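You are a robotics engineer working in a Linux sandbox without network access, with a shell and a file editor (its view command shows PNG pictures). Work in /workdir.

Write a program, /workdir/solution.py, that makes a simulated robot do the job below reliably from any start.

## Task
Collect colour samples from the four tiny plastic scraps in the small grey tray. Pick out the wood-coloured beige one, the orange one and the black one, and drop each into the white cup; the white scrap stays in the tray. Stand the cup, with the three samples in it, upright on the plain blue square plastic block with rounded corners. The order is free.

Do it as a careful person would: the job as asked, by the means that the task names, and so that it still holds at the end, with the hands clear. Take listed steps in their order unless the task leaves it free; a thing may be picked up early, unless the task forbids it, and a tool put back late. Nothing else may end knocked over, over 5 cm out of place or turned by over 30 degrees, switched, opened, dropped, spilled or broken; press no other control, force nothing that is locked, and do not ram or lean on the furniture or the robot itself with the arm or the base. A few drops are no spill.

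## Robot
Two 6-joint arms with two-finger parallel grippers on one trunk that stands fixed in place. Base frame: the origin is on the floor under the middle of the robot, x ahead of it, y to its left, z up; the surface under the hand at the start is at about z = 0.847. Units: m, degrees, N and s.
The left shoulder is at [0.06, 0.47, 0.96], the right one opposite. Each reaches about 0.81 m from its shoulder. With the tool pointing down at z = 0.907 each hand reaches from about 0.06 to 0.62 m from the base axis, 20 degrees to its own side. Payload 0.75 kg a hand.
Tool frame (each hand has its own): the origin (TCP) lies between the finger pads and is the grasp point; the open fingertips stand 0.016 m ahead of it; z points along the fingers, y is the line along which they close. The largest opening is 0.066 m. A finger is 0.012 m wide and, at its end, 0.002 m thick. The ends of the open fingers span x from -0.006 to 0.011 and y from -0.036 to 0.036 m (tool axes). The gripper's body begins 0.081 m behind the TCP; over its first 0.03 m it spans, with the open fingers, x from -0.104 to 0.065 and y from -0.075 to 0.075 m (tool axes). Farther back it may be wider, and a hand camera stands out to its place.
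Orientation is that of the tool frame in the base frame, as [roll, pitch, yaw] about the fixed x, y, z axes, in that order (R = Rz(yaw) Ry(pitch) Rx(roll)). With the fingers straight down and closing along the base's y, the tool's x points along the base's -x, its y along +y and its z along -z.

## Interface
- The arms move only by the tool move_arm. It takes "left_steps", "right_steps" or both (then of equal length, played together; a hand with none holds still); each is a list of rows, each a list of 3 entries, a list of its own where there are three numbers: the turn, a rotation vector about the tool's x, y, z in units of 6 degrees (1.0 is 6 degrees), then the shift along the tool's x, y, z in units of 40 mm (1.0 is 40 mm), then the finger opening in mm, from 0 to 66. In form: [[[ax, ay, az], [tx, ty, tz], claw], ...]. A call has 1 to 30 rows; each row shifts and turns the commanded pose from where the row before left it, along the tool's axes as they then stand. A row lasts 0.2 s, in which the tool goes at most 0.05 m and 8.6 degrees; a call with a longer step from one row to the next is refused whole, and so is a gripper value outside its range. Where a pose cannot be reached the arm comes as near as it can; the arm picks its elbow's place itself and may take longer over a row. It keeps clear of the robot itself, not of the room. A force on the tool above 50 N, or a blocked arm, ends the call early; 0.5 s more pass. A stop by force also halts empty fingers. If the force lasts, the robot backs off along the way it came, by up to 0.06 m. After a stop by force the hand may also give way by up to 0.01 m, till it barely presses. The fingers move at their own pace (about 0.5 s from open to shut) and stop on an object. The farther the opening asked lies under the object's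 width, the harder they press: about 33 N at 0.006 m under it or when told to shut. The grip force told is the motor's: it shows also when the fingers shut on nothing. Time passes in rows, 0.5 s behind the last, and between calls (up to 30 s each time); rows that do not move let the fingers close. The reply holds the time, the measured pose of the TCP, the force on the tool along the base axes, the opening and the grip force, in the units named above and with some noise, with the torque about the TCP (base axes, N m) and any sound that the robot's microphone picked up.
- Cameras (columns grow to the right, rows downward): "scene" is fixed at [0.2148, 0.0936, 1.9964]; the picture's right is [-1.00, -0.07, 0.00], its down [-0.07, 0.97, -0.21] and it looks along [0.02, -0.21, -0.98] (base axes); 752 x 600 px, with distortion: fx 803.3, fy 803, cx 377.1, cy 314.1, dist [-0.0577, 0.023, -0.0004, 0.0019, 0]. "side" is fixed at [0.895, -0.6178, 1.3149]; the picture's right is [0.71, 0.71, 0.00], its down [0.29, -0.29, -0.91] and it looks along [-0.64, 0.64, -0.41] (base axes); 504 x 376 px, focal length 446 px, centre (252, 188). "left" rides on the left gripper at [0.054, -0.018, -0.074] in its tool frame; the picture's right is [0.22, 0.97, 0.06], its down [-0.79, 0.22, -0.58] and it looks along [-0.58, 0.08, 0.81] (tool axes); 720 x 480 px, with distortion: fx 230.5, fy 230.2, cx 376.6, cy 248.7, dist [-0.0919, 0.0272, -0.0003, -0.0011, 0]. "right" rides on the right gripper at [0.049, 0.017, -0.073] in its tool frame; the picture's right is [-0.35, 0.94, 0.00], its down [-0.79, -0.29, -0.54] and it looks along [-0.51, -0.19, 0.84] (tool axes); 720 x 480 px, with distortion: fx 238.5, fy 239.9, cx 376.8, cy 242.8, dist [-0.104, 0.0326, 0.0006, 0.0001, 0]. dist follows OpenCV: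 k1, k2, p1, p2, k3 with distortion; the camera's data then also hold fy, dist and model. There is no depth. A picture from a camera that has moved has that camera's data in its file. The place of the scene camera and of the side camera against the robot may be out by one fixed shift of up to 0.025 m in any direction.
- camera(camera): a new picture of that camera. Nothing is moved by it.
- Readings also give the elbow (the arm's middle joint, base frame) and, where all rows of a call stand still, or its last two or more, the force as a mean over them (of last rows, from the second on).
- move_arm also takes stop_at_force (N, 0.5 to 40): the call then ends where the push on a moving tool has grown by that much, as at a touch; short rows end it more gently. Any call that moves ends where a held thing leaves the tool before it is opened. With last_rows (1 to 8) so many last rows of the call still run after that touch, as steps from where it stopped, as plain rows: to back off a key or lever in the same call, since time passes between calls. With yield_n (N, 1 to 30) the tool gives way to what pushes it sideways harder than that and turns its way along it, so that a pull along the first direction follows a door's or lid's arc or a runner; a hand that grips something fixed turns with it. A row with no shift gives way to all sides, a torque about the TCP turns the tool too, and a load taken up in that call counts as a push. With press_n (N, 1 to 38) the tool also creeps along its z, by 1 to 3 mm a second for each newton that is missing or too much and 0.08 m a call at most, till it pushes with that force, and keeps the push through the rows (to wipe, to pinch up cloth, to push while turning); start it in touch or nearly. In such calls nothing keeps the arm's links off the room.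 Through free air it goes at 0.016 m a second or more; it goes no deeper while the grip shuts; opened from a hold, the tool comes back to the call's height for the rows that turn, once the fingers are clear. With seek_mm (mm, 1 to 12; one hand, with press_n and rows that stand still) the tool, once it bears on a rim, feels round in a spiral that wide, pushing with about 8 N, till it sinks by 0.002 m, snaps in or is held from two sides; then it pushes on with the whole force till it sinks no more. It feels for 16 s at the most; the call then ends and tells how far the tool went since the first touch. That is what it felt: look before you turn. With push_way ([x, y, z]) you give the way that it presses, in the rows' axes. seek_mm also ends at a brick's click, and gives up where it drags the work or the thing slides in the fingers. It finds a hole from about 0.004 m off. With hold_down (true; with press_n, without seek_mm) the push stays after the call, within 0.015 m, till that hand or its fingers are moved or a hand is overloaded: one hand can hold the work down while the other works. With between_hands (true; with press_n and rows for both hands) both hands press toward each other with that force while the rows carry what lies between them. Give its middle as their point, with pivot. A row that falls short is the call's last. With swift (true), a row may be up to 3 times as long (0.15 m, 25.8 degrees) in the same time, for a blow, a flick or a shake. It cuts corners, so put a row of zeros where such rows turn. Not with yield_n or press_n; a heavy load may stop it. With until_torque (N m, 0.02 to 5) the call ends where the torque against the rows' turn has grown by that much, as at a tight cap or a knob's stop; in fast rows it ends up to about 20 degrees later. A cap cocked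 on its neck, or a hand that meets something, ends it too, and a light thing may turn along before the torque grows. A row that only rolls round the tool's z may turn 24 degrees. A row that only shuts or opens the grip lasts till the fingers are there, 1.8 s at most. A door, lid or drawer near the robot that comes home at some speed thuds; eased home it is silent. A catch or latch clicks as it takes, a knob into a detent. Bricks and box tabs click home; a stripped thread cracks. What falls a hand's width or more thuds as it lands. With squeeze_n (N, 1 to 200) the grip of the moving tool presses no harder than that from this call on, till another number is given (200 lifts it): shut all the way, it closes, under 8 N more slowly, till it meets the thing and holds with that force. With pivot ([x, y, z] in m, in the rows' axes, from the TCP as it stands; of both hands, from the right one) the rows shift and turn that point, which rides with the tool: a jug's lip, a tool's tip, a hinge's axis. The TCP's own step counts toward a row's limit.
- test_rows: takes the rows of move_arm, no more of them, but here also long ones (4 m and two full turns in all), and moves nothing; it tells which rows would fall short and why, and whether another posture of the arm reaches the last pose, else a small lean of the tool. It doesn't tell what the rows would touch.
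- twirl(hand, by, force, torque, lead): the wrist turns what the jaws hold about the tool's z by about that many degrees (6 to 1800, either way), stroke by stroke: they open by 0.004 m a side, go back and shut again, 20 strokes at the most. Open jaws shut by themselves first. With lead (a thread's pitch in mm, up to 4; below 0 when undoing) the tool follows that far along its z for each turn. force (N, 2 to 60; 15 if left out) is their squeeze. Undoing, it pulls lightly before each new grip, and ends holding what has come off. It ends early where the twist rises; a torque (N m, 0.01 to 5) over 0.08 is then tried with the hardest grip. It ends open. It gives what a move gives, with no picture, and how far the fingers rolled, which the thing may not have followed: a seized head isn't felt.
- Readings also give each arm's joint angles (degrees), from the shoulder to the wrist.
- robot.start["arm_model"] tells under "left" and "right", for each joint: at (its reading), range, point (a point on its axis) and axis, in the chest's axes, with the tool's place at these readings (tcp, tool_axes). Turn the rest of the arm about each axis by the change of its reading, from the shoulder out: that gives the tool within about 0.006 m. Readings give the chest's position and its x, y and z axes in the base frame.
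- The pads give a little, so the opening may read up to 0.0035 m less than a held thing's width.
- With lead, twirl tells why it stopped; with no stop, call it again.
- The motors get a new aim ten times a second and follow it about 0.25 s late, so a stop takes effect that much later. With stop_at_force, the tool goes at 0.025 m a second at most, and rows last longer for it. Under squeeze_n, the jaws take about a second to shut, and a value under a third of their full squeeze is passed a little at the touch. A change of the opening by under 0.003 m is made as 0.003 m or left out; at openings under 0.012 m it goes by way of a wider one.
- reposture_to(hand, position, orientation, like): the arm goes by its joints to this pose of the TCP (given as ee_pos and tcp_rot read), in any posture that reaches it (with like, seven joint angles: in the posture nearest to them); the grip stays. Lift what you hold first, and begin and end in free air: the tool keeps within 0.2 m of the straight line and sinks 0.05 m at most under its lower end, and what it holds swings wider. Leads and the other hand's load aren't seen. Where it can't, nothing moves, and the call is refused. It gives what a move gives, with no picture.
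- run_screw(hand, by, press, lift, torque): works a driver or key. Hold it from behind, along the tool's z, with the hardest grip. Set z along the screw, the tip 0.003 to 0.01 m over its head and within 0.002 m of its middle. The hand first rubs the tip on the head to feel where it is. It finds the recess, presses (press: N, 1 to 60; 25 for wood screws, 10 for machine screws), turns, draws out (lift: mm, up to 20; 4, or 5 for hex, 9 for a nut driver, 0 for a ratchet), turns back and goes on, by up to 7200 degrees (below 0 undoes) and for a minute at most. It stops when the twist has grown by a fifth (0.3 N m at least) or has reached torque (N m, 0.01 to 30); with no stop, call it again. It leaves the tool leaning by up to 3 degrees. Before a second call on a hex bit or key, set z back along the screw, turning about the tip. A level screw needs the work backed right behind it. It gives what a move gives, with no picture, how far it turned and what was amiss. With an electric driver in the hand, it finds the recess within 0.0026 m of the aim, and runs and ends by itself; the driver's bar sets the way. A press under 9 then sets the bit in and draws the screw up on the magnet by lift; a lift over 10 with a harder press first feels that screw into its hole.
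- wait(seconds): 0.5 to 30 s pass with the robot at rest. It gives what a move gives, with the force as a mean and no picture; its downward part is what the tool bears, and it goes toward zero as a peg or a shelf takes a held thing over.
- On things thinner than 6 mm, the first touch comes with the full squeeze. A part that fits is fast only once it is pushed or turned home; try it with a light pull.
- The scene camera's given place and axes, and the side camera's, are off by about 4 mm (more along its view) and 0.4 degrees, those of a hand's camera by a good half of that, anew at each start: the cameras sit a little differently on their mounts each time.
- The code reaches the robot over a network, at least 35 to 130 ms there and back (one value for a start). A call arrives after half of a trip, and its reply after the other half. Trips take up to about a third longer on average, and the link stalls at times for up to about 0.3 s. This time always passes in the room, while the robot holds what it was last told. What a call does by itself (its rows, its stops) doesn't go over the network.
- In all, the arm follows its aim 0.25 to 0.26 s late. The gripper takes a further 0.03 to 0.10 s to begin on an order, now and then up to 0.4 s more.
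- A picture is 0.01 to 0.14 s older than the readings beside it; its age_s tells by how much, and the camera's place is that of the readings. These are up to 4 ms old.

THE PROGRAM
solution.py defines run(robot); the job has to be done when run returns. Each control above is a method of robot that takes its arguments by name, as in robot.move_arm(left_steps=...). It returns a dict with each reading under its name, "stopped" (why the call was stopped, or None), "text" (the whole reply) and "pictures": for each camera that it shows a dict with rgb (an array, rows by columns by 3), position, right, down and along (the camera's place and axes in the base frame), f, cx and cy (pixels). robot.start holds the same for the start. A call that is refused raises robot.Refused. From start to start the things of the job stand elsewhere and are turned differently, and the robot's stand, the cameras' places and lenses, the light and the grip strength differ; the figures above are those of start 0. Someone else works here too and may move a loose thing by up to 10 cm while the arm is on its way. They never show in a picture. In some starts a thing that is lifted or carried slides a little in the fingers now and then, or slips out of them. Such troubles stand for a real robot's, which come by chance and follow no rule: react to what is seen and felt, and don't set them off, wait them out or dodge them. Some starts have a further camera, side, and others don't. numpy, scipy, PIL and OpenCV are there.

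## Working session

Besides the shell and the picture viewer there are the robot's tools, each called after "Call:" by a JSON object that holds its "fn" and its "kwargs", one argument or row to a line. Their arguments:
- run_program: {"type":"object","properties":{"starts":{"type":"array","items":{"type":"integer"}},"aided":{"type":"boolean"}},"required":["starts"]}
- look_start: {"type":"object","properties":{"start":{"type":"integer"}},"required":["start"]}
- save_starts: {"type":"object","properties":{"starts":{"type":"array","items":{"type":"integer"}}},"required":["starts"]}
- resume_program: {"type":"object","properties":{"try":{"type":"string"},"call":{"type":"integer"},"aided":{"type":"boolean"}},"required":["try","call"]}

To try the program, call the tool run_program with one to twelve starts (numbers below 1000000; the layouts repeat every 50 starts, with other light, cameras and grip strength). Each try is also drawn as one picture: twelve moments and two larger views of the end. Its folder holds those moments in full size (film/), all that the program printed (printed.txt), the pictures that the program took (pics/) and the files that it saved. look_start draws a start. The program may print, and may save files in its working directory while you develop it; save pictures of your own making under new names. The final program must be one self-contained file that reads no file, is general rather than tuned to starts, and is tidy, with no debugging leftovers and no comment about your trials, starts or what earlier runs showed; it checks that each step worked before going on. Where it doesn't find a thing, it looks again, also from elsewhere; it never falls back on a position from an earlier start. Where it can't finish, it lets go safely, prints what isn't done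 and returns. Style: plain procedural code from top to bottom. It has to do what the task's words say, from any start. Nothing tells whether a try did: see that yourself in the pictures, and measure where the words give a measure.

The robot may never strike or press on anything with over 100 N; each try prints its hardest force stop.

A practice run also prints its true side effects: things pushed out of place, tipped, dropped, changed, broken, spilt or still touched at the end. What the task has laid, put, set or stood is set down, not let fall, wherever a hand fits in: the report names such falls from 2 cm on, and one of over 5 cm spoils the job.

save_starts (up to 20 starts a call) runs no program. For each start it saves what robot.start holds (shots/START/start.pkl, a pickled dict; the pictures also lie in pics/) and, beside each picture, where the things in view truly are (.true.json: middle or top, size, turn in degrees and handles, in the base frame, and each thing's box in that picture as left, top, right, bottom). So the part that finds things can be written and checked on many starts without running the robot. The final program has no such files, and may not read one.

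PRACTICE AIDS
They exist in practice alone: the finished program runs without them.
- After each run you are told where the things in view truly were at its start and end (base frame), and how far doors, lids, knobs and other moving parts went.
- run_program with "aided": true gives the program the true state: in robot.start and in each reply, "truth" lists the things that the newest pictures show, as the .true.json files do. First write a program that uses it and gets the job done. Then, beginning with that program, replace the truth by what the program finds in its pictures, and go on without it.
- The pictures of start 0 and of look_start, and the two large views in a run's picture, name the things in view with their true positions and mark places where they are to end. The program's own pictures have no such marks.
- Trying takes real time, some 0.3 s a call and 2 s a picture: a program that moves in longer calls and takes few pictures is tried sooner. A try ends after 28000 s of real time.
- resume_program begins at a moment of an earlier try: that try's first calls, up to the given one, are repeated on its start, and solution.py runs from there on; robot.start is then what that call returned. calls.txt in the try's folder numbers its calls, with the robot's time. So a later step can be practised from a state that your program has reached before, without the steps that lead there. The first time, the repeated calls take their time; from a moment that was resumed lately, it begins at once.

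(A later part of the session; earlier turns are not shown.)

```bash
cd /workdir && ls && wc -l src/* && cat src/k_run.py
```

```text
dev
pics
runs
shots
solution.py
src
start0
view
   17 src/a_head.py
  102 src/b_cam.py
   47 src/c_fingers.py
   71 src/d_things.py
  192 src/e_belief.py
   90 src/f_scraps.py
  210 src/g_motion.py
   45 src/h_look.py
  198 src/i_plan.py
  121 src/j_find.py
  228 src/k_run.py
 1321 total


# ---------------------------------------------------------------- collecting the samples

def reach_into_tray(job, arm, pose):
    """Bring the fingertips down to a pose in the tray, steering by the tray's rim."""
    tray = known(job, "tray")
    spot, start = to_thing(tray, pose[:3]), top_of(tray)[2] + 0.03 - pose[2]
    travel(job, arm, drawn_back(pose, start))
    for rise, slack in ((start - 0.022, 0.005), (0.018, 0.005), (0, 0.0015)):
        found = locate(job, look(job, arm["name"]), "tray")
        shift = to_room(known(job, "tray"), spot) - pose[:3]
        require(found or rise < 0.02, "the tray does not show under the hand")
        require(np.linalg.norm(shift) < 0.02 and abs(known(job, "tray")["yaw"] - tray["yaw"]) < 0.1,
                "the tray has moved")
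        miss = ease_to(job, arm, drawn_back(moved_by(pose, shift), rise), slack, way_back(pose))
    require(np.linalg.norm(miss) < 0.007, "the fingers did not get down into the tray")


def free_scrap(job, scrap):
    """Draw a scrap out of a corner: one finger drags it while the other holds the tray back."""
    plan = cheapest(plan_freeing(job, job[hand], scrap) for hand in HANDS)
    arm, pose = plan["arm"], plan["pose"]
    arm["opening"] = 0
    reach_into_tray(job, arm, pose)
    bear_down(job, arm)
    way = lower_finger(pose)
    for _ in range(4):
        arm["opening"] += 0.007
        drive(job, arm, [moved_by(arm["aim"], np.r_[way[:2] * 0.0035, -np.clip(sag(arm) + 0.009, 0, 0.007)])])


def lift_scrap(job, plan, name):
    arm = plan["arm"]
    grip(job, arm, name, 12, -lower_finger(plan["pose"])[2] * (plan["opening"] / 2 - SCRAP_RADIUS))
    go_through(job, arm, [moved_by(arm["taken at"], UP * 0.03), moved_by(drawn_back(arm["taken at"], 0.045), UP * 0.03)])
    return arm


def samples_in_tray(job):
    """The colours still to be fetched that show in the tray; looks again from the sides if need be."""
    for aside in (0, 0.035, -0.035):
        scraps = scraps_in(job, "tray", aside)
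        wanted = [colour for colour in SAMPLES
                  if colour in scraps and (colour not in job["in cup"] or "white" in scraps)]
        if wanted or (job["dropped"] >= len(SAMPLES) and "white" in scraps):
            break
    return wanted


def take_from_tray(job):
    """Lift the sample that is easiest to get at; gives the arm, or None if there is none left."""
    for may_free in (True, False):
        plans = []
        for colour in samples_in_tray(job):
            others = dict(job["in tray"])
            scrap = others.pop(colour)
            plans += [dict(plan_pick(job, job[hand], scrap, others.values()), colour=colour) for hand in HANDS]
        if not plans:
            return None
        dropping = {hand: plan_drop(job, job[hand], 0.024)["cost"] for hand in HANDS}
        plan = cheapest(dict(plan, later=0.4 * dropping[plan["arm"]["name"]] + 8 * job["tries"][plan["colour"]])
                        for plan in plans)
        dev_say("  chose", plan["colour"], plan["arm"]["name"], round(plan["cost"], 1))  #DEV
        if not may_free or plan["cost"] < 30 / (1 + job["tries"][plan["colour"]]):
            break
        free_scrap(job, job["in tray"][plan["colour"]])
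    job["tries"][plan["colour"]] += 1
    plan["arm"]["opening"] = plan["opening"]
    reach_into_tray(job, plan["arm"], plan["pose"])
    if job["tries"][plan["colour"]] > 1 or lower_finger(plan["pose"])[2] < -0.15:
        bear_down(job, plan["arm"])
    return lift_scrap(job, plan, plan["colour"] + " scrap")


def take_stray(job):
    """Lift a sample that has fallen beside the tray; gives the arm, or None if there is none."""
    place = find_stray(job)
    if place is None:
        return None
    patch = {"kind": "tray", "foot": place - UP * (FLOOR + SCRAP_HEIGHT / 2), "yaw": 0,
             "size": np.array([0.03, 0.03, SCRAP_HEIGHT])}
    arm = cheapest(dict(plan_pick(job, job[hand], place, []), later=0.4 * plan_drop(job, job[hand], 0.024)["cost"])
                   for hand in HANDS)["arm"]
    travel(job, arm, plan_look(job, arm, rim_of(patch), 0)["hover"])
    view = look(job, arm["name"])
    locate(job, view, min(SHAPES, key=lambda kind: np.linalg.norm(known(job, kind)["foot"] - place)))
    near = [scrap for colour, scrap in find_scraps(corrected(view, job["mean"]), patch).items()
            if scrap["area"] > LEAST_AREA[colour] / 2 and np.linalg.norm(scrap["at"][:2]) < 0.015]
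    dev_say("   patch", [(round(s["area"]), s["at"] * 1e3) for s in near])  #DEV
    if near:
        place = to_room(patch, max(near, key=lambda scrap: scrap["area"])["at"])
    plan = plan_pick(job, arm, place, [])
    arm["opening"] = plan["opening"]
    travel(job, arm, drawn_back(plan["pose"], 0.1))
    miss = ease_to(job, arm, plan["pose"], 0.0015, way_back(plan["pose"]))
    require(np.linalg.norm(miss) < 0.007, "the fingers did not get down to the stray scrap")
    bear_down(job, arm)
    return lift_scrap(job, plan, "stray scrap")


def drop_in_cup(job, arm):
    opening = arm["width"] + 0.009
    plan = close_in(job, "cup", lambda: feasible(plan_drop(job, arm, opening), "cup"))
    pose = moved_by(plan["pose"], known(job, "cup")["foot"] - plan["origin"])
    ease_to(job, arm, at_height(pose, top_of(known(job, "cup"))[2] + 0.014), 0.008)
    confirm(job, arm, "cup")
    miss = ease_to(job, arm, moved_by(plan["pose"], known(job, "cup")["foot"] - plan["origin"]), 0.004)
    require(np.linalg.norm(miss[:2]) < 0.012, "the fingers did not get into the cup")
    release(job, arm, opening)
    job["dropped"] += 1


def missing_samples(job):
    return [colour for colour in SAMPLES if colour not in job["in cup"]]


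def collect_samples(job):
    while True:
        arm = loaded_arm(job) or take_from_tray(job)
        if not arm and (missing_samples(job) or job["dropped"] < len(SAMPLES)):
            arm = take_stray(job)
        if not arm:
            return
        drop_in_cup(job, arm)
        scraps_in(job, "cup")
        require(len(missing_samples(job)) <= max(len(SAMPLES) - job["dropped"], 0), "a sample does not show in the cup")


# ---------------------------------------------------------------- standing the cup on the block

def take_cup(job, target):
    """Pinch the cup's wall so that it can be stood on a target; gives the arm."""
    plan = close_in(job, "cup", lambda: feasible(cheapest(plan_carry(job, job[hand], target) for hand in HANDS), "cup"))
    arm = plan["arm"]
    arm.update(opening=0.024, pinch=plan["pinch"])
    ease_to(job, arm, pinch_pose(known(job, "cup"), plan["pinch"], PINCH_DEPTH + 0.012), 0.005)
    confirm(job, arm, "cup")
    pose = pinch_pose(known(job, "cup"), plan["pinch"], 0)
    miss = ease_to(job, arm, pose, 0.003)
    require(np.linalg.norm(miss[:2]) < 0.008 and miss[2] < 0.008, "the fingers did not get astride the cup's wall")
    grip(job, arm, "cup", 15)
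    arm["hang"] = (known(job, "cup")["foot"] - np.r_[pose[:2], arm["taken at"][2]]) @ axes_of(arm["taken at"])
    return arm


def set_down(job, arm, pose):
    """Lower the hand's load from above a pose until it stands, and let go."""
    ease_to(job, arm, moved_by(pose, UP * 0.012), 0.005)
    ease_to(job, arm, moved_by(pose, UP * -0.002), 0.002)
    if arm["load"] == "cup":
        slot = SLOTS["cup"][:2]
        job["mean"][slot] = hanging_foot(job, arm)[:2]
        job["cov"][slot, slot] += 0.006 ** 2
    release(job, arm, arm["width"] + 0.016)


def carry_to_block(job, arm):
    for _ in range(3):
        target = top_of(known(job, "block"))
        pose = feasible(plan_carry(job, arm, target, arm["pinch"]), "block")["end"]
        travel(job, arm, at_height(pose, travel_height(job)))
        require(any(locate(job, look(job, camera), "block") for camera in (arm["name"], "scene")),
                "the block does not show under the cup")
        if np.linalg.norm(top_of(known(job, "block")) - target) < 0.015:
            return set_down(job, arm, np.r_[top_of(known(job, "block")) - axes_of(pose) @ arm["hang"], pose[3:]])
    raise Setback("the block keeps moving")


def cup_is_on_block(job):
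    return np.linalg.norm((known(job, "cup")["foot"] - known(job, "block")["foot"])[:2]) < 0.018


def stand_cup(job):
    if not cup_is_on_block(job):
        target = top_of(known(job, "block"))
        arm = cheapest(plan_carry(job, job[hand], target) for hand in HANDS)["arm"]
        if not locate(job, look_towards(job, arm, target, 0.03, 0.13), "block"):
            search(job, "block")
        carry_to_block(job, take_cup(job, top_of(known(job, "block"))))
    scraps_in(job, "cup")
    require(cup_is_on_block(job), "the cup is not on the middle of the block")


# ---------------------------------------------------------------- the job

def put_back(job, arm):
    travel(job, arm, at_height(arm["taken at"], travel_height(job)))
    set_down(job, arm, arm["taken at"])


def clear_hands(job):
    if loaded_arm(job):
        put_back(job, loaded_arm(job))
    park_arms(job)


def attempt(job, step, count):
    """Do a step; after a setback, look at everything anew and do it again."""
    for tries in range(count):
        try:
            if tries and step is not clear_hands:
                if loaded_arm(job) and loaded_arm(job)["load"] == "cup":
                    put_back(job, loaded_arm(job))
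                survey(job)
            step(job)
            return True
        except (Setback, job["robot"].Refused) as trouble:
            print("Setback:", trouble)
            dev_say("SETBACK", trouble)  #DEV
            for hand in HANDS: job[hand]["parked"] or look(job, hand)  #DEV
    return False


def run(robot):
    job = start_job(robot)
    stood = False
    if attempt(job, first_look, 2):
        for _ in range(2):
            attempt(job, collect_samples, 7)
            stood = attempt(job, stand_cup, 4)
            if not missing_samples(job):
                break
    clear = attempt(job, clear_hands, 3)
    undone = [f"the {colour} scrap is not seen in the cup" for colour in missing_samples(job)]
    undone += ["the white scrap is not seen in the tray"] * ("white" not in job["in tray"])
    undone += ["the cup does not stand on the block"] * (not stood) + ["the hands are not clear"] * (not clear)
    print("Not done: " + "; ".join(undone) if undone else "Done.")
```

```bash
cd /workdir && cat src/g_motion.py src/i_plan.py
```

```text
# ---------------------------------------------------------------- moving the arms

# A pose is the place of the fingertips, the hand's yaw, and its lean along x and y (radians).
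HANDS = ("left", "right")
WRIST = np.array([0.0, 0.0, -0.2])      # in the tool frame
ARM_LENGTH = 0.606
REACH = 0.589
WRIST_BEND = np.radians(120)
LEAD_RANGE = ([-0.009, -0.009, -0.015, -0.02, -0.02, -0.02], [0.009, 0.009, 0.026, 0.02, 0.02, 0.02])


def axes_of(pose):
    lean = pose[..., [5, 4, 4]] * [1, -1, 0]
    return turn(lean) @ turn(pose[..., 3:4] * UP) * [-1, 1, -1]


def pose_of(tcp, axes, near_yaw):
    lean = unit(axes[:2, 2]) * np.arccos(np.clip(-axes[2, 2], -1, 1))
    level = turn([-lean[1], lean[0], 0]) @ axes
    yaw = np.arctan2(-level[1, 0], -level[0, 0])
    return np.r_[tcp + axes @ TIP, yaw + 2 * np.pi * np.round((near_yaw - yaw) / (2 * np.pi)), lean]


def on_hand(pose, points):
    """Points of the tool frame in the room."""
    return pose[..., None, :3] + (points - TIP) @ np.swapaxes(axes_of(pose), -1, -2)


def moved_by(pose, shift):
    return pose + np.concatenate([shift, np.zeros_like(shift)], -1)


def way_back(pose):
    """The way back along the fingers, for each metre of height."""
    way = axes_of(pose)[..., 2]
    return way / way[..., 2:]


def drawn_back(pose, rise):
    return moved_by(pose, way_back(pose) * rise)


def arm_shape(arm, pose):
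    """The wrist's place from the shoulder, and the slopes of the upper arm and the forearm."""
    wrist = pose[..., :3] + axes_of(pose) @ (WRIST - TIP) - arm["shoulder"]
    slope = np.arcsin(unit(wrist)[..., 2])
    bend = np.arccos(np.minimum(np.linalg.norm(wrist, axis=-1) / ARM_LENGTH, 1))
    return wrist, slope + bend, slope - bend


def overreach(arm, poses):
    """By about how far poses lie beyond the arm's reach; below zero within it."""
    wrist, _, slope = arm_shape(arm, poses)
    forearm = np.column_stack([unit(wrist[:, :2]) * np.cos(slope)[:, None], np.sin(slope)])
    bend = np.arccos(np.clip((forearm * axes_of(poses)[..., 2]).sum(1), -1, 1))
    return np.maximum(np.linalg.norm(wrist, axis=1) - REACH, 0.2 * (bend - WRIST_BEND))


def outward(arm, point):
    return unit(point[:2] - arm["shoulder"][:2])


def heading(arm, point):
    return np.arctan2(*outward(arm, point)[::-1])


def within_reach(arm, pose):
    """The pose, leaning away from the shoulder as far as the arm needs."""
    leaning = pose + np.radians(np.arange(70))[:, None] * np.r_[0, 0, 0, 0, outward(arm, pose)]
    return leaning[np.maximum(overreach(arm, leaning), 0).argmin()]


def take_readings(job, reply):
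    for hand in HANDS:
        job[hand].update(tcp=np.array(reply[hand + "_ee_pos"], float), width=reply[hand + "_gripper_width"],
                         axes=Rotation.from_euler("xyz", reply[hand + "_tcp_rot"], degrees=True).as_matrix())


def read_pose(arm):
    return pose_of(arm["tcp"], arm["axes"], arm["aim"][3])


def true_pose(job, arm):
    error = job["mean"][SLOTS[arm["name"]]]
    return pose_of(arm["tcp"] + error[:3], turn(error[3:]) @ arm["axes"], arm["aim"][3])


def row_between(start, end, opening):
    axes = axes_of(start)
    rotvec = Rotation.from_matrix(axes.T @ axes_of(end)).as_rotvec()
    shift = (end[:3] - axes_of(end) @ TIP - start[:3]) @ axes + TIP
    return [(np.degrees(rotvec) / 6).tolist(), (shift / 0.04).tolist(), float(1000 * opening)]


def drive(job, arm, aims, step=0.03, **options):
    """Lead the arm's commanded pose through some poses, and check that it still has its load."""
    path = [arm["aim"]]
    for aim in aims:
        change = aim - path[-1]
        swing = abs(change[3]) + np.linalg.norm(change[4:])
        count = int(max(np.linalg.norm(change[:3]) / step, swing / np.radians(7.5))) + 1
        path.extend(np.linspace(path[-1], aim, count + 1)[1:])
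    for first in range(0, len(path) - 1, 30):
        part = path[first:first + 31]
        rows = [row_between(start, end, arm["opening"]) for start, end in zip(part, part[1:])]
        reply = job["robot"].move_arm(**{arm["name"] + "_steps": rows}, **options)
        take_readings(job, reply)
        arm["aim"] = part[-1]
        if reply["stopped"]:
            reached = min(part, key=lambda pose: np.abs(axes_of(pose) - arm["axes"]).sum())
            arm["aim"] = pose_of(arm["tcp"], arm["axes"], reached[3])
        dev_moved(job, arm, reply)  #DEV
        if arm["load"] and arm["width"] < 0.0012:
            load, arm["load"] = arm["load"], None
            raise Setback(f"the {load} is not in the fingers")
        require(not reply["stopped"], f"the {arm['name']} arm was stopped: {reply['stopped']}")


def sag(arm):
    return arm["aim"][2] - read_pose(arm)[2]


def grip(job, arm, load, force, sink=0.0):
    """Shut the fingers, sinking as asked and by as much as a sagging arm creeps up meanwhile."""
    sink += 0.15 * max(sag(arm), 0)
    arm.update(opening=0, load=load)
    lower = moved_by(arm["aim"], -UP * sink)
    drive(job, arm, [lower, lower], squeeze_n=force)
    arm["taken at"] = true_pose(job, arm)


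def release(job, arm, opening):
    """Stop pressing down and open the fingers; ease them off again if they bear against something."""
    arm.update(opening=opening, load=None)
    eased = moved_by(arm["aim"], UP * max(-sag(arm) - 0.007, 0))
    drive(job, arm, [eased, eased])
    if arm["width"] < opening - 0.0025:
        arm["opening"] = max(arm["width"] - 0.008, 0)
        drive(job, arm, [arm["aim"]])


def go_through(job, arm, poses):
    """Move through poses in the room, allowing for the error of the arm's readings."""
    error = read_pose(arm) - true_pose(job, arm)
    drive(job, arm, [within_reach(arm, pose + error) for pose in poses], 0.02 if arm["load"] else 0.03)


def greatest_drop(arm, aim):
    """How far the hand sinks on a new aim if the shoulder joint sticks."""
    raising = arm_shape(arm, aim)[1] - arm_shape(arm, arm["aim"])[1]
    stuck = raising * np.linalg.norm(aim[:2] - arm["shoulder"][:2])
    return arm["aim"][2] - aim[2] + max(min(stuck, LEAD_RANGE[1][2] - sag(arm)), 0)


def ease_to(job, arm, pose, slack, way=UP):
    """Come down to a pose in ever shorter steps, making up for how far the soft arm trails; gives the miss."""
    for _ in range(12):
        height = max(true_pose(job, arm)[2] - pose[2], 0)
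        goal = moved_by(pose, way * max(height / 2 - 0.002, 0))
        lead = arm["aim"] - read_pose(arm)
        aim = goal + read_pose(arm) - true_pose(job, arm) + np.clip(lead, *LEAD_RANGE)
        excess = greatest_drop(arm, aim) / (0.8 * height + slack)
        drive(job, arm, [arm["aim"] + (aim - arm["aim"]) / max(excess, 1)], 0.008)
        miss = true_pose(job, arm)[:3] - pose[:3]
        dev_say("   ease miss", miss * 1e3)  #DEV
        blocked = lead[2] < LEAD_RANGE[0][2]
        if blocked or (miss[2] < slack and np.linalg.norm(miss[:2]) < slack + 0.0015):
            break
    return miss


def bear_down(job, arm):
    """Sink until the fingertips rest on what is under them."""
    resting = min(sag(arm) - 0.004, 0.3 * sag(arm) - 0.007)
    for _ in range(6):
        drive(job, arm, [moved_by(arm["aim"], -UP * min(sag(arm) - resting + 0.001, 0.007))])
        if sag(arm) < resting + 0.001:
            break


def at_height(pose, height):
    return np.r_[pose[:2], max(pose[2], height), pose[3:]]


def travel_height(job):
    return top_of(known(job, "cup"))[2] + 0.05


def travel(job, arm, pose):
    """Go up, across above everything on the bench, and down to a pose."""
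    park(job, job["left" if arm is job["right"] else "right"])
    arm["parked"] = False
    height = travel_height(job) + 0.015 * (arm["load"] == "cup")
    go_through(job, arm, [at_height(true_pose(job, arm), height), at_height(pose, height), pose])


def park(job, arm):
    """Fold an arm in front of the trunk, clear of the bench and of the scene camera's view."""
    if not arm["parked"]:
        place = arm["shoulder"] + [0.02, -0.25 * np.sign(arm["shoulder"][1]), 0.11]
        go_through(job, arm, [at_height(true_pose(job, arm), travel_height(job)),
                              np.r_[place, heading(arm, place), 0, 0]])
        arm["parked"] = True


def park_arms(job):
    for hand in HANDS:
        park(job, job[hand])


# ---------------------------------------------------------------- choosing poses

PINCH_DEPTH = 0.022     # of the fingertips below the rim of the cup
BODY = np.array([[x, y, -0.081] for x in np.linspace(-0.104, 0.065, 7) for y in np.linspace(-0.075, 0.075, 7)
                 if abs(x) < 0.05 or abs(y) < 0.06])


def finger_points(opening):
    back = np.r_[0, 0.008, np.arange(0.016, 0.07, 0.005)]
    return np.vstack([finger_edge(back, side, opening, a, b) for side in (-1, 1) for a in (0, 1) for b in (0, 1)])


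def clearance(thing, points, inside=False):
    """The least gap between each set of points and a thing, which they are outside or inside of."""
    points = to_thing(thing, points)
    beside = room_inside(thing, points) if inside else edge_distance(thing, points)
    return np.maximum(beside, points[..., 2] - thing["size"][2]).min(-1)


def shortfall(gap, wanted):
    return np.maximum(wanted - gap, 0) * 1000


def awkwardness(job, arm, poses):
    """A cost for poses at the end of a joint's range, or with the gripper's body near anything."""
    body = on_hand(poses, BODY)
    gap = np.minimum(clearance(known(job, "cup"), body), body[..., 2].min(-1) - job["mean"][0] - 0.045)
    twist = np.abs(poses[:, 3] - heading(arm, poses[0]))
    spare = -overreach(arm, poses + read_pose(arm) - true_pose(job, arm))
    return (shortfall(gap, 0.015) + 3 * shortfall(spare, 0) + 0.15 * shortfall(spare, 0.015)
            + 0.3 * twist + shortfall(-twist, -2.6))


def best_choice(job, cost, low, high):
    """The values between two bounds that cost least, by a random search that closes in."""
    low, high = np.array(low, float), np.array(high, float)
    trials = job["random"].uniform(low, high, (1500, len(low)))
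    for spread, keep in ((0.12, 40), (0.07, 25), (0.04, 10), (0.02, 5), (0.01, 3)):
        best = trials[np.argsort(cost(trials))[:keep]]
        near = best[np.arange(400) % keep] + job["random"].normal(0, spread, (400, len(low))) * (high - low)
        trials = np.vstack([best, np.clip(near, low, high)])
    costs = cost(trials)
    return trials[costs.argmin()], costs.min()


def leaning_poses(place, values):
    """Poses from yaw, pitch, roll and a shift from a place along and across the hand."""
    yaw, pitch, roll, along, across = values.T[:5, :, None]
    ahead, aside = np.hstack([np.cos(yaw), np.sin(yaw)]), np.hstack([-np.sin(yaw), np.cos(yaw)])
    return np.hstack([raised(place[:2] + along * ahead + across * aside, place[2]), yaw,
                      pitch * ahead + roll * aside])


def plan_look(job, arm, points, aside):
    """A pose from which the hand's camera looks straight down on some points, past the fingers."""
    centre, camera, now = points.mean(0), arm["camera"], true_pose(job, arm)

    def poses_of(values):
        return moved_by(leaning_poses(np.r_[centre[:2], travel_height(job) - 0.01], values), values[:, 5:] * UP)

    def cost(values):
        poses = poses_of(values)
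        seen = (points - poses[:, None, :3]) @ axes_of(poses) + TIP
        pixels, sight = project(camera, seen), seen - camera["eye"]
        margin = np.minimum(pixels, 2 * camera["centre"] - pixels).min((1, 2))
        past_fingers = (sight[..., 0] / np.maximum(sight[..., 2], 0.01)).min(1) + 0.45
        eye = on_hand(poses, camera["eye"][None])[:, 0] - centre - [0, aside, 0]
        return (np.clip(25 - margin, 0, 200) / 5 + np.clip(-30 * past_fingers, 0, 30) + 30 * eye[:, 2]
                + 60 * (eye[:, :2] ** 2).sum(1) / eye[:, 2] ** 2 + 4 * (values[:, 1:3] ** 2).sum(1)
                + 0.3 * np.abs(values[:, 0] - now[3]) + awkwardness(job, arm, poses))

    ahead = heading(arm, centre)
    values, total = best_choice(job, cost, [ahead - 2.6, -0.8, -0.6, -0.1, -0.1, 0],
                                [ahead + 2.6, 0.8, 0.6, 0.1, 0.1, 0.06])
    dev_say("  look", arm["name"], values * [57, 57, 57, 1e3, 1e3, 1e3], round(total, 1))  #DEV
    return {"arm": arm, "hover": poses_of(values[None])[0], "cost": total / 4}


def plan_pick(job, arm, scrap, others):
    """The pose and opening with which an arm best gets its fingers round a scrap, and their cost."""
    tray, place, shut = known(job, "tray"), scrap - UP * SCRAP_HEIGHT / 2, finger_points(0.001)
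    in_tray = edge_distance(tray, to_thing(tray, scrap)) < 0
    leeway = 0.006 if in_tray else 0.010

    def poses_of(values):
        poses = leaning_poses(place, values)
        rise = np.abs(values[:, 2]) * values[:, 5] / 2 + np.abs(values[:, 1]) * 0.003 - 0.001
        return moved_by(poses, np.column_stack([0.003 * poses[:, 4:], rise]))

    def cost(values):
        yaw, pitch, roll, along, across, opening = values.T
        poses = poses_of(values)
        fingers = on_hand(poses, shut + np.sign(shut) * [0, 0.5, 0] * opening[:, None, None])
        room = np.min([clearance(tray, fingers, in_tray), clearance(known(job, "cup"), fingers) - 0.004,
                       clearance(known(job, "block"), fingers + UP * 0.005)], 0)
        total = shortfall(room, 0.005) ** 2 * 0.3
        for other in others:
            gap = np.maximum(np.linalg.norm(fingers[..., :2] - other[:2], axis=-1) - SCRAP_RADIUS,
                             fingers[..., 2] - other[2] - SCRAP_HEIGHT / 2).min(-1)
            total += shortfall(gap, 0.004) ** 2 * 0.25
        play = opening / 2 * np.cos(roll) - SCRAP_RADIUS - np.abs(across) - 0.003 * np.abs(roll)
        total += 18 * np.maximum(1 - play / leeway, 0) ** 2 + 12 * pitch ** 2 + 90 * roll ** 2 + (along / 0.0016) ** 2
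        return total + np.maximum(awkwardness(job, arm, poses), awkwardness(job, arm, drawn_back(poses, 0.04)))

    ahead = heading(arm, place)
    values, total = best_choice(job, cost, [ahead - 2.6, -0.7, -0.35, -0.005, -0.004, 0.02],
                                [ahead + 2.6, 0.7, 0.35, 0.005, 0.004, 0.019 + 2 * leeway])
    dev_say("  plan", arm["name"], values * [57, 57, 57, 1e3, 1e3, 1e3], round(total, 1))  #DEV
    return {"arm": arm, "pose": poses_of(values[None])[0], "opening": values[5], "cost": total}


def lower_finger(poses):
    """The direction in which the lower finger moves as the hand opens."""
    closing = axes_of(poses)[..., 1]
    return -closing * np.sign(closing[..., 2:])


def plan_freeing(job, arm, scrap):
    """A pose with the shut fingertips on a scrap, the lower one away from the walls, and its cost."""
    tray, top, fingers = known(job, "tray"), scrap + UP * SCRAP_HEIGHT / 2, finger_points(0)

    def cost(values):
        poses = leaning_poses(top, values)
        room = clearance(tray, on_hand(poses, fingers), inside=True)
        room_after = -edge_distance(tray, to_thing(tray, top + 0.02 * lower_finger(poses))) - WALL - SCRAP_RADIUS
        return (0.3 * shortfall(room, 0.004) ** 2 + 0.1 * shortfall(room_after, 0.007) ** 2
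                + 15 * (values[:, 1:3] ** 2).sum(1) + shortfall(np.abs(values[:, 2]), 0.2)
                + ((values[:, 3:] / 0.0012) ** 2).sum(1)
                + np.maximum(awkwardness(job, arm, poses), awkwardness(job, arm, drawn_back(poses, 0.04))))

    ahead = heading(arm, top)
    values, total = best_choice(job, cost, [ahead - 2.6, -0.7, -0.6, -0.003, -0.003],
                                [ahead + 2.6, 0.7, 0.6, 0.003, 0.003])
    dev_say("  free", arm["name"], values * [57, 57, 57, 1e3, 1e3], round(total, 1))  #DEV
    return {"arm": arm, "pose": leaning_poses(top, values[None])[0], "cost": total}


def plan_drop(job, arm, opening):
    """The pose that takes the fingertips deepest into the cup, and its cost."""
    cup, fingers = known(job, "cup"), finger_points(opening)

    def poses_of(values):
        return moved_by(leaning_poses(top_of(cup), values), values[:, 5:] * UP)

    def cost(values):
        poses = poses_of(values)
        room = clearance(cup, on_hand(poses, fingers), inside=True)
        aside = np.linalg.norm(values[:, 3:5], axis=1)
        return (3 * shortfall(room, 0.009) + shortfall(-aside, -0.010) + 500 * (values[:, 5] + 0.04)
                + np.maximum(awkwardness(job, arm, poses), awkwardness(job, arm, drawn_back(poses, 0.03))))

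    ahead = heading(arm, cup["foot"])
    values, total = best_choice(job, cost, [ahead - 1.2, -0.2, -0.5, -0.012, -0.012, -0.04],
                                [ahead + 1.2, 1.0, 0.5, 0.012, 0.012, 0.01])
    dev_say("  drop", arm["name"], values * [57, 57, 57, 1e3, 1e3, 1e3], round(total, 1))  #DEV
    pose = poses_of(values[None])[0]
    return {"arm": arm, "pose": pose, "hover": at_height(pose, top_of(cup)[2] + 0.04), "cost": total}


def pinch_poses(cup, top, values):
    """Poses with the fingers astride the wall of a cup, from yaw, pitch and the side it hangs on."""
    yaw, pitch, side = values[:, 0], values[:, 1], np.where(values[:, 2] < 0, -1, 1)
    slope = (1 - SHAPES["cup"]["taper"]) * cup["size"][0] / cup["size"][2]
    radius = cup["size"][0] - WALL / 2 - slope * PINCH_DEPTH
    return leaning_poses(top - UP * PINCH_DEPTH,
                         np.stack([yaw, pitch, -side * slope, 0.013 * np.sin(pitch), side * radius], -1))


def pinch_pose(cup, pinch, rise):
    return pinch_poses(cup, top_of(cup) + UP * rise, pinch[None])[0]


def plan_carry(job, arm, target, pinch=None):
    """Yaw, pitch and side of the pinch, the yaw for standing the cup on a target, and their cost."""
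    cup = known(job, "cup")

    def cost(values):
        take = pinch_poses(cup, top_of(cup), values)
        leave = pinch_poses(cup, target + UP * cup["size"][2], values[:, [3, 1, 2]])
        high = [moved_by(poses, (travel_height(job) - poses[:, 2:3]) * UP)
                for poses in (take, (take + leave) / 2, leave)]
        return (np.max([awkwardness(job, arm, poses) for poses in [take] + high], 0)
                + 28 * values[:, 1] ** 2 + np.abs(values[:, 3] - values[:, 0] - turning))

    ahead = heading(arm, cup["foot"])
    turning = heading(arm, target) - ahead
    low, high = ([ahead - 2, -0.1, -1], [ahead + 2, 0.9, 1]) if pinch is None else (pinch, pinch)
    values, total = best_choice(job, cost, [*low, ahead + turning - 2], [*high, ahead + turning + 2])
    dev_say("  carry", arm["name"], values * [57, 57, 1, 57], round(total, 1))  #DEV
    return {"arm": arm, "pinch": values[:3], "hover": pinch_pose(cup, values, PINCH_DEPTH + 0.04),
            "end": pinch_pose(dict(cup, foot=target), values[[3, 1, 2]], 0), "cost": total}


def feasible(plan, kind):
    require(plan["cost"] < 45, f"the {kind} is out of reach")
    return plan
```

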